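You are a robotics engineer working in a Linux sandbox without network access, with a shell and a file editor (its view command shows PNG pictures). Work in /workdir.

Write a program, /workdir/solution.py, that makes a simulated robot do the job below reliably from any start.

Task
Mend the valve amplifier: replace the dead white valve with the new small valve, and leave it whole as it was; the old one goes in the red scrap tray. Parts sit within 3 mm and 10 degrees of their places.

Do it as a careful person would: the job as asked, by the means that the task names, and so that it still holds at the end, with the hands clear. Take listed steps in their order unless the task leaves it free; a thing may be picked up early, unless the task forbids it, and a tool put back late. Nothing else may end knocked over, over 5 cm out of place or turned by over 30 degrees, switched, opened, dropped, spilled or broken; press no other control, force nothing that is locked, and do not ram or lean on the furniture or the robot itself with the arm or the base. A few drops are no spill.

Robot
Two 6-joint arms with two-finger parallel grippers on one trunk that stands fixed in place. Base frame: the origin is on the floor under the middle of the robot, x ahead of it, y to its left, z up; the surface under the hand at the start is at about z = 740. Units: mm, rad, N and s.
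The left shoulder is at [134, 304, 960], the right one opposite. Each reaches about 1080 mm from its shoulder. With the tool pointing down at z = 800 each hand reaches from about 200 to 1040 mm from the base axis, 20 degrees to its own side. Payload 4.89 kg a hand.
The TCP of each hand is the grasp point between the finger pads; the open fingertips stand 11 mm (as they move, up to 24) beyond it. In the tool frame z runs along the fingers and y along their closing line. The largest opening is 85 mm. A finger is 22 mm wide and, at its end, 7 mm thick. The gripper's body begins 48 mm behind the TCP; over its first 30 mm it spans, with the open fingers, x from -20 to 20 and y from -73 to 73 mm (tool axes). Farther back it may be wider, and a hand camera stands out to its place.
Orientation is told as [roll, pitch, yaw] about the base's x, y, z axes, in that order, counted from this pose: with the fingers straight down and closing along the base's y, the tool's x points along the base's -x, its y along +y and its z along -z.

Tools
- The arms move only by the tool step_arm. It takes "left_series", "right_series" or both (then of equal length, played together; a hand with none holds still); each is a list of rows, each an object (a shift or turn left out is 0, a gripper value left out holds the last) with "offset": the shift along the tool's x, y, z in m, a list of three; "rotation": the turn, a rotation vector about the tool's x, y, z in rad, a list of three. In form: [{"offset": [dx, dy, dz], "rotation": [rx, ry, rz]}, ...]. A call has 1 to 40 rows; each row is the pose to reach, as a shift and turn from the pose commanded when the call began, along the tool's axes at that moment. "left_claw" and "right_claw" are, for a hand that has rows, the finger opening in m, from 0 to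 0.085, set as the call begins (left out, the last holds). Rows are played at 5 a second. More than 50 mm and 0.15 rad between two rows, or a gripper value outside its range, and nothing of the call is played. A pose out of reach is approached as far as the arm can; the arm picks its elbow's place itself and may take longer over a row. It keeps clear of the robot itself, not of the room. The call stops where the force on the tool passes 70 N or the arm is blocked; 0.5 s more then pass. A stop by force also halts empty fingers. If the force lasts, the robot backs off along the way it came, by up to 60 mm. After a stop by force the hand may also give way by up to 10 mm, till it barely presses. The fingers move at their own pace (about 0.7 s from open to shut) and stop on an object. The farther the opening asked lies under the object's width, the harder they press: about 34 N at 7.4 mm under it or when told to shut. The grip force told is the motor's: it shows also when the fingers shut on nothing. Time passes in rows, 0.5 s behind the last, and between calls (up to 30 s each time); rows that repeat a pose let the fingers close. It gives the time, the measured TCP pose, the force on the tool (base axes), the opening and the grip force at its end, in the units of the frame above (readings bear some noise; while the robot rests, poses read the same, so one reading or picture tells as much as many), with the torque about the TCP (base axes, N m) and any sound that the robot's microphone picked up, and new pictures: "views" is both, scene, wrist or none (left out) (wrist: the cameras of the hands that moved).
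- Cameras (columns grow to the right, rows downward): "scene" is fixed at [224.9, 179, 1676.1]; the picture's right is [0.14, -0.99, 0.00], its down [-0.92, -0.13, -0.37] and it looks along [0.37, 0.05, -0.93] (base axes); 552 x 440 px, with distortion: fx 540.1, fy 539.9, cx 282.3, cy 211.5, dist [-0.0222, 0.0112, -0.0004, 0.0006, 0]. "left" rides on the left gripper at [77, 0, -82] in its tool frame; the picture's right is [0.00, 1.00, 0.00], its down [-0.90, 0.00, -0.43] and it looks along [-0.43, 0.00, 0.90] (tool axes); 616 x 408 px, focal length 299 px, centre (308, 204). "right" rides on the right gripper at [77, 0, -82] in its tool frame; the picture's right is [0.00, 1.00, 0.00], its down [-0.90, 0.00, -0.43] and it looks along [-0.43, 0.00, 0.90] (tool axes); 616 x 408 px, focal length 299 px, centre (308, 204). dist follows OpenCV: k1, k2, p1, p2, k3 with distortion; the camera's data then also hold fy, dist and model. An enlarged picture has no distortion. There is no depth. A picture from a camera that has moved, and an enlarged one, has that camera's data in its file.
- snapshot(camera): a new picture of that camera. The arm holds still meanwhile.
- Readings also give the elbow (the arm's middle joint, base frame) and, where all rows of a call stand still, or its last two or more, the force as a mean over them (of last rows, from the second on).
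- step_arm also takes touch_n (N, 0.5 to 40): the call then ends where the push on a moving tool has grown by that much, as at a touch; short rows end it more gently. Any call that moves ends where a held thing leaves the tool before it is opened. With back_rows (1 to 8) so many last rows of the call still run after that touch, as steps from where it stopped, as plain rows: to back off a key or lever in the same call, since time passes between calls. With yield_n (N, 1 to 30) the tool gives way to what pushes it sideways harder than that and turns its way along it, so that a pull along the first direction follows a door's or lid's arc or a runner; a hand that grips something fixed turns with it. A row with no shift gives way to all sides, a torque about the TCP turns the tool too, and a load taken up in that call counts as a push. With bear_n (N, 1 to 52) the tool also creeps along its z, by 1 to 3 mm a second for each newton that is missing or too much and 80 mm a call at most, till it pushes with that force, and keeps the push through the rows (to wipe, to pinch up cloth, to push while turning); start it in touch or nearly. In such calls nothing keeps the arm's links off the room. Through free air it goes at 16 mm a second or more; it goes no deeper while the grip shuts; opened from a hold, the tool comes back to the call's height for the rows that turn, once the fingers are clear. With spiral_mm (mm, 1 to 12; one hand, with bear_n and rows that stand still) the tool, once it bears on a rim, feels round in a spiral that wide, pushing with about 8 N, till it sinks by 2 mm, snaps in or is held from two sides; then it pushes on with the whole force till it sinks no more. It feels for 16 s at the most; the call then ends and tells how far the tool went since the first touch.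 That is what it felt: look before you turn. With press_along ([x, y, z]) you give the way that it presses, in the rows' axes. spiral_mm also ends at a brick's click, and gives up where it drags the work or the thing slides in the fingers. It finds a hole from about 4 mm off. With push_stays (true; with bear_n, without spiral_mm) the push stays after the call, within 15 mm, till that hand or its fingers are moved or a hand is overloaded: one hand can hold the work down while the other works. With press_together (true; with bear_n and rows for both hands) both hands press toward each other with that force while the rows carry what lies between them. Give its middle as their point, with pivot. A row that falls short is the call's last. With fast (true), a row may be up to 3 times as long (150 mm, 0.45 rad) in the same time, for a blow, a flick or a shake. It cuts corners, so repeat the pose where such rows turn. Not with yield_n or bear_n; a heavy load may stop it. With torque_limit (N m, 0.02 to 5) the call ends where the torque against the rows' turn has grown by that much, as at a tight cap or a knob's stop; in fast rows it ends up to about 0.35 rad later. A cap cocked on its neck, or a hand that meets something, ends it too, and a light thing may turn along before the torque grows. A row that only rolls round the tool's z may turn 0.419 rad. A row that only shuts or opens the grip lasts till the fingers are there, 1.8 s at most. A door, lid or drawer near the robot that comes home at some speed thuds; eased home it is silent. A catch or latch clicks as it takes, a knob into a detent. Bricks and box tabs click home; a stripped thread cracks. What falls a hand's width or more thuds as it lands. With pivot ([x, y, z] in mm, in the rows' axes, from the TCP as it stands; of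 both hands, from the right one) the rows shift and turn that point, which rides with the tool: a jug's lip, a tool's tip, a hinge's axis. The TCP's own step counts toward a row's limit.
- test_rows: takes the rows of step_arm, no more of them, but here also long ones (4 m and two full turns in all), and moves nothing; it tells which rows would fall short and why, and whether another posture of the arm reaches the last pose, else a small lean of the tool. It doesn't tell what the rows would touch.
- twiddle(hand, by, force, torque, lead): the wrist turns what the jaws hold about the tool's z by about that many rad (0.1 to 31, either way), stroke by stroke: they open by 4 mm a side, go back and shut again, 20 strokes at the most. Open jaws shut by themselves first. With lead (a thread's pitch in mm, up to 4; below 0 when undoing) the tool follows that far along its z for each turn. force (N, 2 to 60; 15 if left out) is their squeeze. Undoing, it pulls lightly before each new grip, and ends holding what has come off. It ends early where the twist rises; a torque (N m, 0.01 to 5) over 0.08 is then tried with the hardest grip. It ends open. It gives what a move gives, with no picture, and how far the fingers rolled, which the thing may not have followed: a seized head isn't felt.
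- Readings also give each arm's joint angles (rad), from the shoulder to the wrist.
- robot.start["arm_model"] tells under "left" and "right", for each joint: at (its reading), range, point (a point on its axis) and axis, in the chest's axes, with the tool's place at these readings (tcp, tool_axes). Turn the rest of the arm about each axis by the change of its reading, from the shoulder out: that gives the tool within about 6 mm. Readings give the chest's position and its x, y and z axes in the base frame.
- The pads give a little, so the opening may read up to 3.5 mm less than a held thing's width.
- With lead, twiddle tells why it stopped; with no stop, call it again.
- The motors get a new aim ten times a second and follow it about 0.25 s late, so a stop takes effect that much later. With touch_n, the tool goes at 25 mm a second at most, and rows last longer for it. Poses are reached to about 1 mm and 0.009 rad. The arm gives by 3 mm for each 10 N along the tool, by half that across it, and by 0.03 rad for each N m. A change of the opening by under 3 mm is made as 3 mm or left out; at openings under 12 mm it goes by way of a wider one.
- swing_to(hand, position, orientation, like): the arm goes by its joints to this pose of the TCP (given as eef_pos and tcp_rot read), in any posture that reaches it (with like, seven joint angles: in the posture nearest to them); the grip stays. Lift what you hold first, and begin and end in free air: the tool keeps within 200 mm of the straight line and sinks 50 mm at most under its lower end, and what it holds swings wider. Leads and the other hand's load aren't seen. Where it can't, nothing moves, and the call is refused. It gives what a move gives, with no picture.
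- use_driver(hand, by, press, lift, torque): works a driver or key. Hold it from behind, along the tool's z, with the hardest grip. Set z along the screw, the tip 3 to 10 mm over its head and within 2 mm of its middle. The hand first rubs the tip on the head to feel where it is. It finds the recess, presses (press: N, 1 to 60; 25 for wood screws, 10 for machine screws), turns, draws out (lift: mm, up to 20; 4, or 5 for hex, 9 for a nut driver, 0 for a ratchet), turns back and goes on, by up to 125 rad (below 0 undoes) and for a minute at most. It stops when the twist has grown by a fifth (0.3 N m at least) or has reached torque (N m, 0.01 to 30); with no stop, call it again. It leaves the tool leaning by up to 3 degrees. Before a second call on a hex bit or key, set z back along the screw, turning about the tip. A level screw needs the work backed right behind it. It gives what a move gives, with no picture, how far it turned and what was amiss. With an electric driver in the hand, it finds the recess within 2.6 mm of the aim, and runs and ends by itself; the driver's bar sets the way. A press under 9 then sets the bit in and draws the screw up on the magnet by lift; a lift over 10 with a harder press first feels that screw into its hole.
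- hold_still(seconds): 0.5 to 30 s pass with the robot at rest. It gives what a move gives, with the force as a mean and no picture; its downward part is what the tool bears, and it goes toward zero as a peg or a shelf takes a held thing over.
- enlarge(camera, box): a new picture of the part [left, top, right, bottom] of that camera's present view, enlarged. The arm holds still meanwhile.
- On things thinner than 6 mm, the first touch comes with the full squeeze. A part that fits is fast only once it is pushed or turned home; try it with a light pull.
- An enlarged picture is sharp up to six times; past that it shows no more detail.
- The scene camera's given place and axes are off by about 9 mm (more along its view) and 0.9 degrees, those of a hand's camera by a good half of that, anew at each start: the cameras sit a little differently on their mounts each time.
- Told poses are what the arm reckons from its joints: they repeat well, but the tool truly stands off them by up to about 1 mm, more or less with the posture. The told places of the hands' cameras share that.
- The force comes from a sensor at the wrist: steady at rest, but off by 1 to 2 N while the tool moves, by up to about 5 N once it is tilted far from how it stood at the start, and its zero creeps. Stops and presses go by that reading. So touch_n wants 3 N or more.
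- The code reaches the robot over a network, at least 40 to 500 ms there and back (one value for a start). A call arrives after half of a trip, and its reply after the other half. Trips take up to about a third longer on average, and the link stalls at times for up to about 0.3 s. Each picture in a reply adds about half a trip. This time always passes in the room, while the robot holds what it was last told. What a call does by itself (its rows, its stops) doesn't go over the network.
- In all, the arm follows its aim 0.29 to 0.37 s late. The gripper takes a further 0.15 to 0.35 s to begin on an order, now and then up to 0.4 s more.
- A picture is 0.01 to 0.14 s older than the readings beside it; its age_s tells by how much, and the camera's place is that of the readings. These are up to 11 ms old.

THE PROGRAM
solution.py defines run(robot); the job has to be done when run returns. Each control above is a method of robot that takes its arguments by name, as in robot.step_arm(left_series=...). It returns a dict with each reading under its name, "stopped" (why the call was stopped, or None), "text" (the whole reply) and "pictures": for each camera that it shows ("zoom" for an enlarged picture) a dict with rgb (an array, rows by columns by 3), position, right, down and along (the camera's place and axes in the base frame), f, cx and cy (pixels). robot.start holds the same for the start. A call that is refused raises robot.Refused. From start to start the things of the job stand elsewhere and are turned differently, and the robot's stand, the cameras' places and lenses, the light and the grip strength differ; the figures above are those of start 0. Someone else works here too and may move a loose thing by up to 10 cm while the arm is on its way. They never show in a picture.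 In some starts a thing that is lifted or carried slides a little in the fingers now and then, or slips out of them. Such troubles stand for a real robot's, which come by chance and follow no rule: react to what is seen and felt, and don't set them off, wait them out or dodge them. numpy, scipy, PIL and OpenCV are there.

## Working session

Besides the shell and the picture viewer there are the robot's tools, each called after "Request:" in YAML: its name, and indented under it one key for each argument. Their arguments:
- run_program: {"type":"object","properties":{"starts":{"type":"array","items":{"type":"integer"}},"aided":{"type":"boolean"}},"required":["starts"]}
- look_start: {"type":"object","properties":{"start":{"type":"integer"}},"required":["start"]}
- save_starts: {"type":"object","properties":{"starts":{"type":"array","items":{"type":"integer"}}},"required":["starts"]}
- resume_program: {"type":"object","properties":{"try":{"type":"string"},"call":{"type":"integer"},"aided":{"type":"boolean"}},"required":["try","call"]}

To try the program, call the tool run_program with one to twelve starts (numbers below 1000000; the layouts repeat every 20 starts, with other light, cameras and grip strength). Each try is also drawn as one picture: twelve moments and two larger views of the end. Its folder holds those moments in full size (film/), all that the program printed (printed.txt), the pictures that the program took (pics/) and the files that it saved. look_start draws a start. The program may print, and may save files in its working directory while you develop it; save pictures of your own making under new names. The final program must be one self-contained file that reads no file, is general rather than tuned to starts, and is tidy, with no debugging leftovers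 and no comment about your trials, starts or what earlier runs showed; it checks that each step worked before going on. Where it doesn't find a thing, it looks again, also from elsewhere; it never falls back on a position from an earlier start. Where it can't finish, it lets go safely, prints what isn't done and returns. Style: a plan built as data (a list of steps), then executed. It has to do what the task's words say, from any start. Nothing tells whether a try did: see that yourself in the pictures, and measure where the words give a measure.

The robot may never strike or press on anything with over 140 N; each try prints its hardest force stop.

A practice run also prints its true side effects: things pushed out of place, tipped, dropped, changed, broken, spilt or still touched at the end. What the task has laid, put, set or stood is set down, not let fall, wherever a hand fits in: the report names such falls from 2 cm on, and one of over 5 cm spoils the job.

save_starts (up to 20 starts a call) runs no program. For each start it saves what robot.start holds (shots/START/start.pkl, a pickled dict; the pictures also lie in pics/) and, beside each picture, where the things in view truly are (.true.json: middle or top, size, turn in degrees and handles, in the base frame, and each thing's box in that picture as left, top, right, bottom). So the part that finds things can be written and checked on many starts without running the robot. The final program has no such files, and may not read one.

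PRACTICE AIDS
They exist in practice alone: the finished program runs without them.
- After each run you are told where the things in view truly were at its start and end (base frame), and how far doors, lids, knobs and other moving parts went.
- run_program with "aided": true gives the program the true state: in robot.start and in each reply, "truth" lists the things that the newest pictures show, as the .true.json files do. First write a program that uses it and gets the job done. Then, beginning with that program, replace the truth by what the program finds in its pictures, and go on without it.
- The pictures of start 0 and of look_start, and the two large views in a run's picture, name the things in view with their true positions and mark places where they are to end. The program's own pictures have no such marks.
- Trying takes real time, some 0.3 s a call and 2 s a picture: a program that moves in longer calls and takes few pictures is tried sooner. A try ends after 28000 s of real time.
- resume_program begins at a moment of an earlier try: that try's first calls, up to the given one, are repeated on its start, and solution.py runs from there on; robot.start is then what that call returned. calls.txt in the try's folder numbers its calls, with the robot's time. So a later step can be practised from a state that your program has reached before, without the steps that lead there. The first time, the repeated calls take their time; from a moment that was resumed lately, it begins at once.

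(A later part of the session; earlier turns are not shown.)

```bash
cd /workdir; grep -n "hunt\|note" runs/033_start24[57]/log.txt | cut -c1-260 | head -80
```

```text
runs/033_start245/log.txt:12:[  3   5.5]  note can socket mid [672.5 117.3 841. ] z[  0.   0. 100.]
runs/033_start245/log.txt:13:[  3   5.5]  note dead valve socket mid [672.5 117.3 839. ] z[  0.   0. 100.]
runs/033_start245/log.txt:45:[ 19  37.2]  note can socket mid [675.8 115.  841. ] z[  0.   0. 100.]
runs/033_start245/log.txt:46:[ 19  37.2]  note dead valve socket mid [675.8 115.  839. ] z[  0.   0. 100.]
runs/033_start245/log.txt:51:[ 19  37.2]  note new valve lost 
runs/033_start245/log.txt:54:[ 21  42.8]   hunt [9] 0.36 mid [646.3 350.5 768.1] [-94.  -4. -33.] w 0.47
runs/033_start245/log.txt:57:[ 23  48.4]   hunt [10] 0.39 mid [739.3 339.5 846.8] [-92.  -1. -38.] w 0.40
runs/033_start245/log.txt:60:[ 25  54.7]   hunt [11] 0.30 mid [608.4 338.7 845.2] [  2. -78. -62.] w 0.40
runs/033_start245/log.txt:63:[ 27  61.0]   hunt [12] 0.38 mid [789. 367. 871.] [  5. -99.  14.] w 0.40
runs/033_start245/log.txt:66:[ 29  67.5]   hunt [13] 0.50 mid [656.8  80.6 808. ] [-60. -54.  58.] w 0.40
runs/033_start245/log.txt:73:[ 35  85.4]   hunt [14, 15, 16] 0.26 mid [614.1  63.2 788.3] [ 20. -13. -97.] w -0.06
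runs/033_start245/log.txt:74:[ 35  85.4]   hunt [13] 0.54 mid [695.3 141.3 847.9] [ 22.  36. -91.] w 0.75
runs/033_start245/log.txt:81:[ 41 109.2]   hunt [17, 18, 19] 0.26 mid [691.8 146.1 806.7] [28. 68. 68.] w 0.15
runs/033_start245/log.txt:84:[ 43 114.8]   hunt [20] 0.38 mid [610.   66.7 816.2] [ 13. -81. -57.] w 0.40
runs/033_start245/log.txt:87:[ 45 121.8]   hunt [21] 0.47 mid [923.5  68.9 783. ] [ 55. -48. -68.] w 0.04
runs/033_start245/log.txt:94:[ 51 140.7]   hunt [22, 23, 24] 0.37 mid [888.2  63.2 800. ] [  5. -66. -75.] w 0.16
runs/033_start245/log.txt:95:[ 51 140.7]   hunt [21] 0.43 mid [942.4 113.3 775.4] [ 57. -29. -77.] w -0.66
runs/033_start245/log.txt:98:[ 53 149.8]   hunt [25] 0.41 mid [628.6 -14.3 779. ] [-34.  -4. -94.] w 0.02
runs/033_start245/log.txt:101:[ 55 156.1]   hunt [26] 0.36 mid [612.5  79.9 814.6] [  9.  71. -69.] w 0.40
runs/033_start245/log.txt:104:[ 57 162.7]   hunt [27] 0.71 mid [932.9  19.8 775.8] [ 60.  50. -63.] w 0.65
runs/033_start245/log.txt:111:[ 63 183.1]   hunt [28, 29, 30] 0.40 mid [888.6   3.8 802.3] [-52.  22. -82.] w 0.52
runs/033_start245/log.txt:113:[ 63 183.1]  note new valve lying mid [888.6   3.8 802.3] z[-52.  22. -82.]
runs/033_start245/log.txt:119:[ 65 190.3]  note can socket mid [676.5 115.  840.7] z[  0.   0. 100.]
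runs/033_start245/log.txt:141:[ 76 217.0]  note can standing mid [525.8 160.  786. ] z[  0.   0. 100.]
runs/033_start245/log.txt:145:[ 78 219.6]  note can standing mid [525.7 159.9 785.5] z[  0.   0. 100.]
runs/033_start245/log.txt:152:[ 80 222.8]  note dead valve socket mid [675.8 115.  839. ] z[  0.   0. 100.]
runs/033_start245/log.txt:188:[ 96 270.3]  note dead valve tray mid [675.  -74.3 760. ] z[-99. -12.   0.]
runs/033_start245/log.txt:190:[ 97 272.9]  note dead valve lost mid [675.  -74.3 760. ] z[-99. -12.   0.]
runs/033_start245/log.txt:197:[103 291.0]   hunt [42, 43, 44] 0.71 mid [676.7 -76.5 761.1] [-100.   -8.   -4.] w 0.93
runs/033_start245/log.txt:199:[103 291.0]  note dead valve tray mid [676.  -76.6 762.9] z[-99. -13.   2.]
runs/033_start245/log.txt:209:[105 300.3]  note new valve lost mid [888.6   3.8 802.3] z[-52.  22. -82.]
runs/033_start245/log.txt:216:[111 316.0]   hunt [46, 47, 48] 0.36 mid [890.2   5.7 803. ] [-50.   6. -86.] w 0.51
runs/033_start245/log.txt:219:[113 321.8]   hunt [49] 0.69 mid [930.1   5.2 769.6] [ 59.  31. -74.] w 0.64
runs/033_start245/log.txt:226:[119 340.2]   hunt [50, 51, 52] 0.41 mid [889.1   5.2 803.4] [-49.  13. -86.] w 0.51
runs/033_start245/log.txt:228:[119 340.2]  note new valve lying mid [889.1   5.2 803.4] z[-49.  13. -86.]
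runs/033_start245/log.txt:234:[123 359.8]  note new valve lying mid [850.5  15.8 803.4] z[-49.  13. -86.]
runs/033_start245/log.txt:235:[123 359.8]  note new valve lost mid [850.5  15.8 803.4] z[-49.  13. -86.]
runs/033_start245/log.txt:242:[129 373.8]   hunt [53, 54, 55] 0.43 mid [890.2   7.1 800.1] [-62.   5. -78.] w 0.53
runs/033_start245/log.txt:244:[129 373.8]  note new valve lying mid [890.2   7.1 800.1] z[-62.   5. -78.]
runs/033_start245/log.txt:252:[133 400.0]  note new valve lying mid [799.5 -35.1 800.1] z[-62.   5. -78.]
runs/033_start245/log.txt:253:[133 400.0]  note new valve lost mid [799.5 -35.1 800.1] z[-62.   5. -78.]
runs/033_start245/log.txt:261:[139 413.8]   hunt [56, 57, 58] 0.32 mid [753.9 -36.4 757.5] [  4.  39. -92.] w -0.33
runs/033_start245/log.txt:264:[141 420.0]   hunt [59] 0.64 mid [722.  -16.2 868.5] [  2. -25. -97.] w -0.16
runs/033_start245/log.txt:271:[147 437.4]   hunt [60, 61, 62] 0.28 mid [732.8  15.  836.7] [  3. 100.   8.] w -0.74
runs/033_start245/log.txt:272:[147 437.4]   hunt [59] 0.51 mid [ 838.5 -156.9  794.6] [ 12. -57. -81.] w 0.08
runs/033_start245/log.txt:279:[153 456.2]   hunt [63, 64, 65] 0.29 mid [ 818.6 -186.7  857.6] [ 45. -29. -84.] w -0.07
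runs/033_start245/log.txt:282:[155 463.4]   hunt [66] 0.70 mid [932.   19.  776.9] [ 59.  51. -62.] w 0.67
runs/033_start245/log.txt:289:[161 481.8]   hunt [67, 68, 69] 0.40 mid [888.9   3.7 802.4] [-50.  22. -84.] w 0.52
runs/033_start245/log.txt:291:[161 481.8]  note new valve lying mid [888.9   3.7 802.4] z[-50.  22. -84.]
runs/033_start245/log.txt:297:[165 505.9]  note new valve lying mid [832.6 -37.9 802.4] z[-50.  22. -84.]
runs/033_start245/log.txt:298:[165 505.9]  note new valve lost mid [832.6 -37.9 802.4] z[-50.  22. -84.]
runs/033_start245/log.txt:305:[171 520.2]   hunt [70, 71, 72] 0.31 mid [882.2  -5.6 787. ] [ 17.  96. -24.] w 0.39
runs/033_start245/log.txt:308:[173 527.0]   hunt [73] 0.61 mid [922.4 -62.5 755.8] [ 40. -43. -81.] w 0.28
runs/033_start245/log.txt:315:[179 544.5]   hunt [74, 75, 76] 0.36 mid [922.1 -23.3 784.3] [ 25. -90. -34.] w 0.69
runs/033_start245/log.txt:316:[179 544.5]   hunt [73] 0.53 mid [913.2   2.  785.7] [ 56.  23. -80.] w 0.66
runs/033_start245/log.txt:323:[185 565.3]   hunt [77, 78, 79] 0.45 mid [900.2   1.2 802.8] [ 55.   4. -83.] w 0.25
runs/033_start245/log.txt:325:[185 565.3]  note new valve lying mid [900.2   1.2 802.8] z[ 55.   4. -83.]
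runs/033_start245/log.txt:328:[185 565.3]  note new valve lost mid [900.2   1.2 802.8] z[ 55.   4. -83.]
runs/033_start245/log.txt:335:[191 594.0]   hunt [80, 81, 82] 0.46 mid [888.9   3.3 802.3] [-50.  20. -84.] w 0.53
runs/033_start245/log.txt:337:[191 594.0]  note new valve lying mid [888.9   3.3 802.3] z[-50.  20. -84.]
runs/033_start245/log.txt:343:[195 616.9]  note new valve lying mid [833.7 -39.6 802.3] z[-50.  20. -84.]
runs/033_start245/log.txt:344:[195 616.9]  note new valve lost mid [833.7 -39.6 802.3] z[-50.  20. -84.]
runs/033_start245/log.txt:351:[201 630.9]   hunt [83, 84, 85] 0.31 mid [881.8  -5.9 786.2] [ 15.  96. -25.] w 0.37
runs/033_start245/log.txt:354:[203 638.8]   hunt [86] 0.60 mid [923.2 -56.8 754.6] [ 51.  -1. -86.] w 0.29
runs/033_start245/log.txt:361:[209 655.6]   hunt [87, 88, 89] 0.36 mid [922.  -24.8 783.7] [ 24. -92. -31.] w 0.67
runs/033_start245/log.txt:362:[209 655.6]   hunt [86] 0.58 mid [888.    9.4 778.9] [ 43.  24. -87.] w -0.02
runs/033_start245/log.txt:369:[215 671.9]   hunt [90, 91, 92] 0.44 mid [893.    3.  796.6] [-50.  10. -86.] w 0.54
runs/033_start245/log.txt:371:[215 671.9]  note new valve lying mid [893.    3.  796.6] z[-50.  10. -86.]
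runs/033_start245/log.txt:377:[219 699.8]  note new valve lying mid [827.  -72.1 796.6] z[-50.  10. -86.]
runs/033_start245/log.txt:378:[219 699.8]  note new valve lost mid [827.  -72.1 796.6] z[-50.  10. -86.]
runs/033_start245/log.txt:385:[225 713.6]   hunt [93, 94, 95] 0.28 mid [840.7 -83.4 760.5] [ 89. -12.  43.] w -0.55
runs/033_start245/log.txt:388:[227 720.0]   hunt [96] 0.67 mid [932.8   9.4 781. ] [ 71.   3. -71.] w 0.26
runs/033_start245/log.txt:395:[233 737.8]   hunt [97, 98, 99] 0.43 mid [888.9   3.5 801.9] [-57.  19. -80.] w 0.50
runs/033_start245/log.txt:397:[233 737.8]  note new valve lying mid [888.9   3.5 801.9] z[-57.  19. -80.]
runs/033_start245/log.txt:403:[237 759.3]  note new valve lying mid [836.8 -43.2 801.9] z[-57.  19. -80.]
runs/033_start245/log.txt:404:[237 759.3]  note new valve lost mid [836.8 -43.2 801.9] z[-57.  19. -80.]
runs/033_start245/log.txt:411:[243 773.3]   hunt [100, 101, 102] 0.32 mid [882.5  -6.3 786.4] [ 15.  96. -23.] w 0.31
runs/033_start245/log.txt:414:[245 779.0]   hunt [103] 0.71 mid [930.5  12.4 783.7] [ 66.  45. -61.] w 0.66
runs/033_start245/log.txt:421:[251 797.5]   hunt [104, 105, 106] 0.43 mid [900.3  -4.  799.9] [ 51. -35. -78.] w 0.20
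runs/033_start245/log.txt:423:[251 797.5]  note new valve lying mid [900.3  -4.  799.9] z[ 51. -35. -78.]
```

```bash
cd /workdir; cat dev/p2_vision.py
```

```text
# ------------------------------------------------------------------------------------ pictures

Look = namedtuple("Look", "shade warm red grain")
Match = namedtuple("Match", "points pixels normals weights")
Find = namedtuple("Find", "score pose")


class View:
    """A picture of the hand camera, as maps of shade, warmth, redness and grain."""

    def __init__(self, picture, mount_error, distance):
        self.told = frame(picture["position"], picture["along"], np.array(picture["right"]))
        self.mount_error = mount_error
        self.focal, self.centre = picture["f"], np.array([picture["cx"], picture["cy"]]) - 0.5
        self.scale = self.focal / distance
        self.rgb = picture["rgb"].astype(np.float32)
        self.sharp = self.maps(0.8)
        self.soft = self.maps(max(0.6, 0.7 * self.scale))

    def maps(self, blur):
        rgb = cv2.GaussianBlur(self.rgb, (0, 0), blur)
        floor = 0.1 * float(rgb.mean()) + 3
        light, shade = np.log(rgb + floor), np.log(rgb.mean(axis=2) + floor)
        slope = np.hypot(*np.gradient(shade)) * np.float32(self.scale)
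        grain = cv2.GaussianBlur(slope, (0, 0), 1.5 * self.scale)
        return np.dstack([shade, light[..., 0] - light[..., 2], light[..., 0] - light[..., 1], grain])

    def relief(self, blur):
        """Maps of shade, warmth, and the way that the edges within blur mm run, as a doubled angle."""
        down, right = np.nan_to_num(np.gradient(self.sharp[..., 0])) * np.float32(self.scale)
        energy, *ways = (cv2.GaussianBlur(image, (0, 0), blur * self.scale)
                         for image in (right ** 2 + down ** 2, right ** 2 - down ** 2, 2 * right * down))
        return np.dstack([self.sharp[..., :2], *(ways / (energy + 0.03 ** 2))]) + 0 * self.sharp[..., :1]

    @property
    def pose(self):
        return self.told @ rigid(self.mount_error[:3], self.mount_error[3:])

    def project(self, points, pose=None):
        local = place(inverse(self.pose if pose is None else pose), points)
        return self.centre + self.focal * local[..., :2] / np.maximum(local[..., 2:], 1.0)

    def without(self, boxes, margin=0.0):
        """This view with all that these rounded boxes cover blanked out."""
        blind = np.zeros(self.rgb.shape[:2], np.uint8)
        corners = np.array(list(itertools.product((-1, 1), repeat=3)))
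        camera = self.pose
        for pose, half, rounding in boxes:
            points = place(pose, corners * half)
            halo = (rounding + margin) * np.array([camera[:3, :3] @ heading(a) for a in circle(10)])
            points = (points[:, None] + halo).reshape(-1, 3)
            points = points[(points - camera[:3, 3]) @ camera[:3, 2] > 10]
            if len(points) > 2:
                cv2.fillConvexPoly(blind, cv2.convexHull(self.project(points).astype(np.int32)), 1)
        view = copy.copy(self)
        view.sharp, view.soft = (np.where(blind[..., None], np.float32("nan"), m) for m in (self.sharp, self.soft))
        return view

    @staticmethod
    def read(maps, pixels):
        flat = pixels.reshape(-1, pixels.shape[-2], 2).astype(np.float32)
        values = cv2.remap(maps, flat, None, cv2.INTER_LINEAR, borderValue=[math.nan] * 4)
        return values.reshape(*pixels.shape[:-1], maps.shape[2])

    def means(self, points):
        """The mean look of each row of points; NaN where too few of them are in sight."""
        values = self.read(self.soft, self.project(points))
        seen = np.isfinite(values[..., 0]).sum(axis=-1)
        total = np.nansum(values, axis=-2).T
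        return Look(*np.where(seen >= min(5, 0.4 * points.shape[-2]), total / np.maximum(seen, 1), np.nan))


# A template has groups of probe points in a thing's frame, and a rule that turns their mean looks
# into clues which are about 1 each where the thing is. Laid gives the thing's pose at (x, y, yaw).
class Template(namedtuple("Template", "probes rule laid period least drum", defaults=[0.5, None])):
    @property
    def centre(self):
        return place(inverse(self.laid(0)), self.laid(0)[2, 3] * Z)

    @property
    def size(self):
        return max(np.linalg.norm(points - self.centre, axis=1).max() for points in self.probes.values())

    def yaw_of(self, pose):
        return bearing((pose @ inverse(self.laid(0)))[:3, 0])


def lattice(xs, ys, zs):
    return np.array(list(itertools.product(xs, ys, zs)), float)


def ring(radius, z, count=12):
    return np.array([heading(a) * radius + Z * z for a in circle(count)])


def oblong(x, y, z):
    steps = np.linspace(-0.75, 0.75, 5)
    return np.vstack([lattice([side], steps * y, [z]) for side in (-x, x)] +
                     [lattice(steps * x, [side], [z]) for side in (-y, y)])


def standing(floor):
    return lambda yaw: rigid(Z * floor, Z * yaw)


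def scan(views, template, spots, yaws):
    """The best score of a template among the spots (x, y) and yaws, and where it was reached."""
    best, shifts = (-math.inf, None, None), np.column_stack([spots, np.zeros(len(spots))])[:, None]
    for yaw in yaws:
        probes = {name: shifts + place(template.laid(yaw), points) for name, points in template.probes.items()}
        clues = np.tanh([template.rule(**{name: view.means(p) for name, p in probes.items()}) for view in views])
        seen = np.isfinite(clues).sum(axis=0)
        clues = np.where(seen > 0, np.nansum(clues, axis=0) / np.maximum(seen, 1), 0.2)
        scores = clues.mean(axis=0) + clues.min(axis=0).clip(max=0.2) - 0.2
        if scores.max() > best[0]:
            best = (float(scores.max()), spots[scores.argmax()], yaw)
    return best


def search(views, template, centre, reach, step=5.0, yaw=0.0, swing=math.pi):
    """Scan the ground about centre coarsely, then ever more finely about the best place."""
    reach, turn, swing = np.broadcast_to(reach, 2), min(0.26, swing / 3), min(swing, template.period / 2)
    for _ in range(3):
        xs, ys = (np.arange(-r, r + step / 2, step) for r in reach)
        yaws = yaw + np.arange(-swing, swing + 1e-3, turn) if template.period else [yaw]
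        score, centre, yaw = scan(views, template, lattice(xs, ys, [0])[:, :2] + centre[:2], yaws)
        reach, step, swing, turn = (step * 1.2,) * 2, step * 0.3, turn, turn / 3
    return Find(score, moved(template.laid(yaw), [*centre, 0]))


def standing_can(floor):
    def rule(rim, wall, mouth, around):
        return [(around.warm - rim.warm) / 0.6, (around.warm - wall.warm) / 0.5, -rim.warm / 0.7,
                (mouth.warm - rim.warm + 0.5) / 0.8]

    probes = {"rim": ring(17, CAN.length), "wall": np.vstack([ring(19, 15, 7), ring(19, 55, 7)]),
              "mouth": ring(4, CAN.length - 5, 4), "around": np.vstack([ring(27, CAN.length), ring(34, 0)])}
    return Template(probes, rule, standing(floor), 0.0, 0.6, CAN.drum)


def filled_block_rule(edge, corners, around, **_):
    return [(edge.red - around.red) / 0.25, (corners.red - around.red) / 0.25, edge.warm / 0.5]


def block_rule(hole, collar, **rest):
    return [(collar.shade - hole.shade) / 1.2, (collar.red - rest["around"].red) / 0.25, *filled_block_rule(**rest)]


def tray_rule(floor, **sides):
    return [floor.red / 0.7] + [(sides["rim%d" % i].red - sides["beyond%d" % i].red) / 0.9 for i in range(4)]


def leaflet_rule(below, ground, left, beyond_left, right, beyond_right, **feet):
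    def paler(mat):
        return np.array([foot.shade - mat.shade + 2 * (foot.warm - mat.warm) for foot in feet.values()])

    return [*paler(below) / 0.7, *paler(ground) / 0.45 - 1,
            (left.shade - beyond_left.shade) / 0.6, (right.shade - beyond_right.shade) / 0.6]


def wall_rule(bench, wall, beyond):
    return [(bench.warm - wall.warm) / 0.3, (bench.warm - beyond.warm) / 0.3]


BLOCK = Template({"hole": ring(7, 20, 6), "collar": ring(14, 22), "edge": oblong(27, 27, 22),
                  "corners": lattice((-26, 26), (-26, 26), [22]), "around": oblong(35, 35, 22)},
                 block_rule, standing(TABLE), math.pi / 2, 0.5, HOLE)
FILLED_BLOCK = BLOCK._replace(rule=filled_block_rule, drum=None)
TRAY = Template({"floor": lattice((-40, 0, 40), (-25, 0, 25), [4]),
                 **{"rim%d" % i: side for i, side in enumerate(np.split(oblong(62, 42, 32), 4))},
                 **{"beyond%d" % i: side for i, side in enumerate(np.split(oblong(69, 49, 32), 4))}},
                tray_rule, standing(TABLE), math.pi)
LEAFLET = Template({"left_foot": lattice([0], np.linspace(30, 200, 9), (4, 14)),
                    "right_foot": lattice([0], np.linspace(-200, -30, 9), (4, 14)),
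                    "below": lattice([0], np.linspace(-200, 200, 17), (-6, -20)),
                    "ground": lattice([0], np.linspace(-200, 200, 17), (-35, -50, -65)),
                    **{name: lattice([0], ys, np.linspace(5, 80, 5)) for name, ys in (
                        ("left", (195, 205)), ("beyond_left", (216, 226)),
                        ("right", (-195, -205)), ("beyond_right", (-216, -226)))}},
                   leaflet_rule, lambda yaw: standing(TABLE)(yaw) @ rigid(turn=Y * 0.46), math.tau)
WALL = Template({name: lattice(np.linspace(-200, 150, 15), ys, [0]) for name, ys in (
    ("bench", (-12, -5)), ("wall", (5, 12)), ("beyond", (25, 40)))}, wall_rule, standing(TABLE), math.tau)


def outline(view, drum, pose):
    """Points of a drum's outline, their pixels, and the way across the edge in which the map rises."""
    eye, core = place(inverse(pose), view.pose[:3, 3]), Z * (drum.low + drum.high) / 2
    facing, half = bearing(eye), math.acos(min(0.9, drum.radius / math.hypot(*eye[:2])))
    marks = [(heading(facing + side * half) * drum.radius + Z * z, Z, core)
             for side in (-1, 1) for z in np.arange(drum.low + 2, drum.high - 1, 3.0)]
    arcs = [(drum.radius + drum.lip, drum.low, eye[2] < drum.low)]
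    if drum.is_top or eye[2] < drum.high + 20:
        arcs.append((drum.radius, drum.high, drum.is_top and eye[2] > drum.high))
    for radius, z, face_seen in arcs:
        marks += [(heading(facing + a) * radius + Z * z, heading(facing + a + math.pi / 2), core)
                  for a in circle(48) - math.pi if (abs(a) > half) == face_seen]
    for radius, z, lighter in drum.ledges:
        marks += [(heading(a) * radius + Z * z, heading(a + math.pi / 2), heading(a) * (radius - lighter) + Z * z)
                  for a in facing + np.linspace(-0.7, 0.7, 9) if eye[2] > z + 40]
    points, directions, darker = np.array(marks).transpose(1, 0, 2)
    pixels = view.project(place(pose, points))
    normals = unit(view.project(place(pose, points + 0.1 * directions)) - pixels)[:, ::-1] * [1, -1]
    normals *= np.sign(np.sum(normals * (pixels - view.project(place(pose, darker))), axis=1, keepdims=True))
    return points, pixels, normals


def match(view, drum, pose, reach):
    """Look for the drum's edges within reach of where they would be at this pose."""
    points, pixels, normals = outline(view, drum, pose)
    gap = max(2, round(0.7 * view.scale))
    span = round(reach * view.scale) + gap + 1
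    offsets = np.arange(-span, span + 1)
    tracks = pixels[:, None] + offsets[:, None] * normals[:, None]
    values, colours = view.read(view.sharp, tracks)[..., drum.channel], view.read(view.rgb, tracks)
    rises = np.nan_to_num(values[:, 2 * gap:] - values[:, :-2 * gap])
    peaks = (rises * np.exp(-0.5 * (offsets[gap:-gap] / span) ** 2)).argmax(axis=1)
    crest = np.abs(offsets - offsets[peaks + gap, None]) <= gap + 1
    mass = np.linalg.norm(np.gradient(np.nan_to_num(colours), axis=1), axis=2) ** 3 * crest + 1e-12
    shifts = (mass * offsets).sum(axis=1) / mass.sum(axis=1)
    weights = np.clip(rises[np.arange(len(points)), peaks] / drum.step, 0, 1)
    keep = np.isfinite(values).all(axis=1)
    return Match(points[keep], (pixels + shifts[:, None] * normals)[keep], normals[keep], weights[keep])


def misfit(view, found, pose, camera=None):
    """How far, in mm, the edges that were found lie from the outline at this pose."""
    return np.sum((view.project(place(pose, found.points), camera) - found.pixels) * found.normals, axis=1) / view.scale


def agreement(view, found, pose):
    return float(np.sum(found.weights * (np.abs(misfit(view, found, pose)) < 0.7)) / max(len(found.weights), 30))


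def settle(misfits, found, values, spread, tolerance):
    """Robust least squares. Each picture's edges count as eight readings that are good to 0.2 mm."""
    trust = np.concatenate([f.weights ** 2 * 8 / max(len(f.weights), 20) / 0.2 ** 2 for f in found])
    for _ in range(5):
        now = misfits(values)
        slope = np.array([misfits(values + 1e-3 * step) - now for step in np.diag(spread)]) / 1e-3
        weights = trust / (1 + (now / tolerance) ** 2)
        values = values - spread * np.linalg.solve(slope * weights @ slope.T + np.eye(len(spread)),
                                                   slope @ (weights * now) + values / spread)
    return values


def align(views, drum, model, spread, reaches=(5.0, 2.5, 1.2, 1.2)):
    """Fit the pose model(values) to the drum's edges; spread is how far each value may be from 0."""
    def misfits(guess):
        return np.concatenate([misfit(view, f, model(guess)) for view, f in zip(views, found)])

    values = np.zeros(len(spread))
    for reach in reaches:
        found = [match(view, drum, model(values), reach) for view in views]
        values = settle(misfits, found, values, np.array(spread), 0.3 * reach)
    return Find(float(np.mean([agreement(view, f, model(values)) for view, f in zip(views, found)])), model(values))


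def in_fingers(tool, pose, shifts, swing):
    """A held part's pose once swung between the pads, and shifts across, between and along them."""
    swung = turned(pose, tool[:3, 3], tool[:3, 1] * swing)
    return swung, shifts @ np.array([np.cross(tool[:3, 1], swung[:3, 2]), tool[:3, 1], swung[:3, 2]])


def align_held(view, drum, tool, pose, spread):
    return align([view], drum, lambda v: moved(*in_fingers(tool, pose, v[:3], v[3])), spread, (2.0, 1.2, 1.2))


def comb(view, drum, candidates):
    """The pose whose outline lies best on edges. Each candidate is a pose, shifts of it and their costs."""
    best = Find(-math.inf, None)
    for pose, shifts, costs in candidates:
        points, _, normals = outline(view, drum, pose)
        pixels, gap = view.project(place(pose, points) + shifts[:, None]), 0.6 * view.scale * normals
        rises = (view.read(view.sharp, pixels + gap) - view.read(view.sharp, pixels - gap))[..., drum.channel]
        scores = np.nan_to_num(np.clip(rises / drum.step, -0.3, 1), nan=0.3).mean(axis=1) - costs
        if scores.max() > best.score:
            best = Find(scores.max(), moved(pose, shifts[scores.argmax()]))
    return best.pose


def search_held(view, drum, tool, pose):
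    """The likeliest pose of a held part that was at this pose and may have slid or swung since."""
    shifts = lattice(np.arange(-3, 3.1), [0], np.arange(-36, 10.1))
    costs = np.abs(shifts) @ (0.015, 0, 0.004)
    return comb(view, drum, [(*in_fingers(tool, pose, shifts, swing), costs + 0.3 * min(abs(swing), 0.6))
                             for swing in degrees(*range(-75, 76))])


def align_resting(view, drum, pose):
    """Fit a thing that rests on the level, some mm from this pose, to the drum's edges."""
    def swung(start, angle):
        return turned(start, place(start, Z * (drum.low + drum.high) / 2), Z * angle)

    shifts = lattice(*[np.arange(-12, 12.1)] * 2, [0])
    costs = 0.008 * np.linalg.norm(shifts, axis=1)
    pose = comb(view, drum, [(swung(pose, a), shifts, costs + 0.3 * abs(a)) for a in degrees(*range(-12, 13, 3))])
    return align([view], drum, lambda v: moved(swung(pose, v[2]), v * [1, 1, 0]), (2, 2, 0.06), (2.0, 1.2, 1.2))


def sliding(pose):
    return lambda values: moved(pose, values)


def pinpoint(view, template, pose, reach):
    """Search closely for a thing about this pose; its edges, if it has a drum, refine it and add to its score."""
    centre, yaw, finds = place(pose, template.centre), template.yaw_of(pose), []
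    for span in (1, reach):
        found = search([view], template, centre, span, 3, yaw, 0.3 if span < 20 else math.pi / 2)
        if template.drum:
            edges = align_resting(view, template.drum, found.pose)
            found = Find(found.score + 0.8 * (edges.score - 0.55), edges.pose if edges.score > 0.55 else found.pose)
        finds.append(found)
    return max(finds, key=lambda find: find.score)


def arc(radius, z, half):
    return np.array([heading(a) * radius + Z * z for a in np.linspace(-half, half, 4)])


class Faces:
    """Many poses of a round part in one view, each with its x axis turned to the camera."""

    def __init__(self, view, blur, feet, axes):
        self.view, self.maps, self.gap, self.feet = view, view.relief(blur), 1.2 * blur, feet[:, None]
        eye = view.pose[:3, 3] - feet
        across = unit(np.cross(axes, eye))
        self.frames, self.eye_height = np.stack([np.cross(across, axes), across, axes], axis=1), np.sum(eye * axes, 1)
        right, down = unit(view.project(feet + 70 * axes) - view.project(feet + 10 * axes)).T
        self.run = np.column_stack([down ** 2 - right ** 2, -2 * right * down])[:, None]

    def read(self, points):
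        return self.view.read(self.maps, self.view.project(self.feet + points @ self.frames))

    def lengthwise(self, points):
        """1 where the edges at these points run along the part, -1 where across it."""
        return np.sum(self.read(points)[..., 2:] * self.run, axis=2)

    def rims(self, drum):
        """How the drum's map rises across its two sides and its two ends."""
        def marks(gap):
            radius, zs = drum.radius + gap, np.linspace(drum.low + 3, drum.high - 3, 4)
            for way, z in ((-1, drum.low), (1, drum.high)):
                yield lattice([0], [way * radius], zs)
                in_sight = way * (self.eye_height - z) > 0
                yield arc(radius, z + way * gap, 1.1) * np.where(in_sight[:, None, None], [-1, 1, 1], 1)

        return [(self.read(outer) - self.read(inner))[..., drum.channel] / drum.step
                for inner, outer in zip(marks(-self.gap), marks(self.gap))]


def valve_signs(faces):
    """A dark base and a light dome; pins, glass and rods run lengthwise, the collar and the micas across."""
    along = [arc(8, 6, 1.2), arc(8, 55, 1.2)] + [lattice([0], [y], (50, 57, 64)) for y in (-14.5, 14.5)]
    across = [arc(16, 36.5, 0.4), arc(12.1, 44.3, 0.5), arc(12.1, 66.6, 0.5), arc(13, 72.5, 0.5)]
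    return [*faces.rims(VALVE.drum), (faces.read(arc(9, 78, 1.0)) - faces.read(arc(16, 25, 1.1)))[..., 0] / 0.6,
            *(faces.lengthwise(points) for points in along), *(-faces.lengthwise(points) for points in across)]


def can_signs(faces):
    return [*faces.rims(CAN.drum), -faces.read(lattice([20], [0], (8, 33, 58, 84)))[..., 1] / 0.5]


def likeness(views, kind, blur, middles, axes):
    """How much each of these poses looks like the part, from the mean of its signs and the two weakest."""
    signs = valve_signs if kind is VALVE else can_signs
    found = np.mean([[np.nan_to_num(np.clip(sign, -0.5, 1), nan=0.2).mean(axis=1)
                      for sign in signs(Faces(view, blur, middles - axes * kind.length / 2, axes))]
                     for view in views], axis=0)
    return 0.75 * found.mean(axis=0) + 0.25 * np.sort(found, axis=0)[:2].mean(axis=0)


def hunt(views, kind, centre, reach, gaps):
    """The likeliest pose of a part that lies, leans or stands within reach (x, y) of centre.

    Poses are drawn at random, and the best are bred ever more finely. Gaps tells how far points
    are from the fixed things, which the part neither sinks into nor floats over.
    """
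    def rated(blur, middles, axes):
        gap = gaps(middles)
        keep = (kind.girth - 6 < gap) & (gap < kind.girth + 26 + 25 * np.abs(axes[:, 2]))
        return np.column_stack([likeness(views, kind, blur, middles[keep], axes[keep]), middles[keep], axes[keep]])

    dice, low = np.random.default_rng(0), np.r_[centre[:2] - reach, TABLE + kind.girth - 4]
    pool = np.vstack([rated(4.0, dice.uniform(low, np.r_[centre[:2] + reach, DECK + 85], (25000, 3)),
                            unit(dice.normal(size=(25000, 3)) * [1, 1, 0.55]))
                      for _ in range(4 + int(np.prod(reach) / 1200))])
    for blur, best, brood, step in ((3.0, 800, 20, 5.0), (2.5, 400, 25, 3.5), (2.0, 150, 25, 2.5),
                                    (1.4, 60, 30, 1.5), (1.0, 30, 40, 1.0), (1.0, 10, 50, 0.5)):
        pool = np.repeat(pool[np.argsort(-pool[:, 0])[:best]], brood, axis=0)
        noise = dice.normal(0, step, (len(pool), 6)) * (np.arange(len(pool)) % brood > 0)[:, None]
        pool = rated(blur, pool[:, 1:4] + noise[:, :3], unit(pool[:, 4:] + noise[:, 3:] / 35))
    score, at, axis = np.split(pool[pool[:, 0].argmax()], [1, 4])
    axis = -axis if kind is CAN and axis[2] < 0 else axis
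    return Find(float(score[0]), frame(at - axis * kind.length / 2, axis, Z if abs(axis[2]) < 0.97 else -X))


def align_free(views, drum, pose):
    """Fit a part at about this pose to the drum's edges in several views."""
    def model(values):
        return moved(turned(pose, place(pose, Z * (drum.low + drum.high) / 2), pose[:3, :2] @ values[3:]), values[:3])

    return align(views, drum, model, (2, 2, 2, 0.06, 0.06), (2.0, 1.2, 1.2))


def whiteness(views, valve):
    """How much lighter a valve's dome is than its plate: about 0.8 if it is dead, 0.1 if it is sound."""
    steps = []
    for view in views:
        faces = Faces(view, 1.0, valve[None, :3, 3], valve[None, :3, 2])
        dome, plate = (faces.read(np.vstack(arcs))[0, :, 0] for arcs in (
            [arc(11, 76, 1.0), arc(10, 78, 0.7), arc(8, 80, 1.0)], [arc(9, z, 1.1) for z in (50, 55, 60)]))
        steps.append(np.percentile(dome, 20) - np.median(plate))
    return float(np.median(np.nan_to_num(steps, nan=0.4)))


def calibrate(views, can):
    """Find how the camera sits on its mount, and the can's place, from several views of the can."""
    shifts = [(search([view], standing_can(DECK), can[:3, 3], 24, 3).pose - can)[:3, 3] for view in views]
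    poses = [align([view], CAN.drum, sliding(moved(can, shift)), (4, 4, 6)).pose for view, shift in zip(views, shifts)]
    values, spread = np.zeros(9), np.array([5, 5, 5, 0.012, 0.012, 0.012, 10, 10, 0.5])

    def misfits(guess):
        pose, mount = moved(can, guess[6:]), rigid(guess[:3], guess[3:6])
        return np.concatenate([misfit(view, f, pose, view.told @ mount) for view, f in zip(views, found)])

    for tolerance in (5.0, 0.6, 0.4):
        found = [match(view, CAN.drum, pose, 1.3) for view, pose in zip(views, poses)]
        values = settle(misfits, found, values, spread, tolerance)
        views[0].mount_error[:] = values[:6]
        poses = [moved(can, values[6:])] * len(views)
    return Find(float(np.median([agreement(view, f, poses[0]) for view, f in zip(views, found)])), poses[0])


def stripe(view, pose):
    """How plainly the valve's stripe shows, and the valve's pose with its x axis through the stripe."""
    facing = bearing(place(inverse(pose), view.pose[:3, 3]))
    angles = facing + np.radians(np.arange(-78, 78.1, 0.5))
    points = np.array([[heading(a) * VALVE.drum.radius + Z * z for z in (19, 22, 25, 28, 31)] for a in angles])
    shade = np.median(view.read(view.sharp, view.project(place(pose, points)))[..., 0], axis=1)
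    count, step = len(shade) - 40, np.nan_to_num
    at = {k: shade[20 + k:20 + k + count] for k in (-20, -18, -7, 7, 18, 20)}
    plain = step(np.minimum(at[-7] - np.maximum(at[-18], at[-20]), at[7] - np.maximum(at[18], at[20])))
    best = plain.argmax()
    mass = np.maximum(plain - 0.5 * plain[best], 0) * (np.abs(np.arange(count) - best) < 14) + 1e-12
    return Find(float(plain[best]), pose @ spin(float(mass @ angles[20:-20] / mass.sum())))


def upside_down(view, can):
    """Whether a standing can shows the thin rim of its foot, and not the broad ring of its top."""
    mouth, inner, rim = view.means(np.array([place(can, ring(r, CAN.length, 24)) for r in (10, 16, 19.5)])).shade
    return rim - inner > 0.5 and inner - mouth < 0.3


class Eyes:
    """Takes the hand camera to where it sees a place, and takes pictures."""

    def __init__(self, pilot):
        self.pilot, self.arm, self.room = pilot, pilot.arm, pilot.room
        picture = self.arm.robot.start["pictures"][self.arm.side]
        self.mount = inverse(self.arm.pose) @ frame(picture["position"], picture["along"], np.array(picture["right"]))
        self.size, self.focal = np.array(picture["rgb"].shape[1::-1]), picture["f"]
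        self.error = np.zeros(6)

    def shoot(self, target, radius=math.inf, own=False):
        """A picture of the ball of this radius about target; own if that is the thing in the hand."""
        local = place(inverse(self.arm.pose @ self.mount @ rigid(self.error[:3], self.error[3:])), target)
        depth = max(local[2], 30.0)
        half = self.size * np.clip(self.focal * radius / depth / self.size[1], 1 / 12, 1 / 2)
        centre = np.clip(self.size / 2 + self.focal * local[:2] / depth, half, self.size - half)
        box = [int(round(edge)) for edge in np.r_[centre - half, centre + half]]
        picture = self.arm.robot.enlarge(camera=self.arm.side, box=box)["pictures"]["zoom"]
        view, fingers = View(picture, self.error, depth), finger_boxes(self.arm.pose, self.arm.opening)
        if own:
            return view.without(fingers[:2])
        return view.without(fingers + ball_boxes(self.arm.pose, self.pilot.load), 2.0)

    def visit(self, target, distance, yaw=0.0, pitch=0.35, aside=(0.0, 0.0), bulk=70):
        """Bring target before the camera, aside from the middle of the picture by these slopes.

        Nothing known should be in the line of sight, but for what lies within bulk of the target.
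        """
        loaded, options = len(self.pilot.load) > 0, []
        asides = [(-0.55, -0.25), (0.55, -0.25)] if loaded else [aside]
        for turn, nod, roll, farther, slopes in itertools.product(
                (0, 0.5, -0.5, 1, -1, 2, -2), (0, -0.2, -0.4, -0.65), (0, 0.2, -0.2, 0.4), (1, 1.3), asides):
            tool = attitude(yaw + turn, pitch + nod, roll)
            camera = tool @ self.mount
            ray = camera[:3, :3] @ unit(np.r_[slopes, 1.0])
            pose = moved(tool, target - farther * distance * ray - camera[:3, 3])
            options.append(Option(abs(turn) + 2 * (abs(nod) + abs(roll)) + 4 * (farther - 1), [pose], ray))

        def hidden(ray):
            gaps = self.room.gaps(target - np.outer(np.arange(bulk, distance, 15), ray), ("unseen",))
            return 3.0 * np.clip(1 - gaps.min() / 14, 0, 1)

        self.pilot.reach(options, None if loaded else FULLY_OPEN, sequel=hidden)
```

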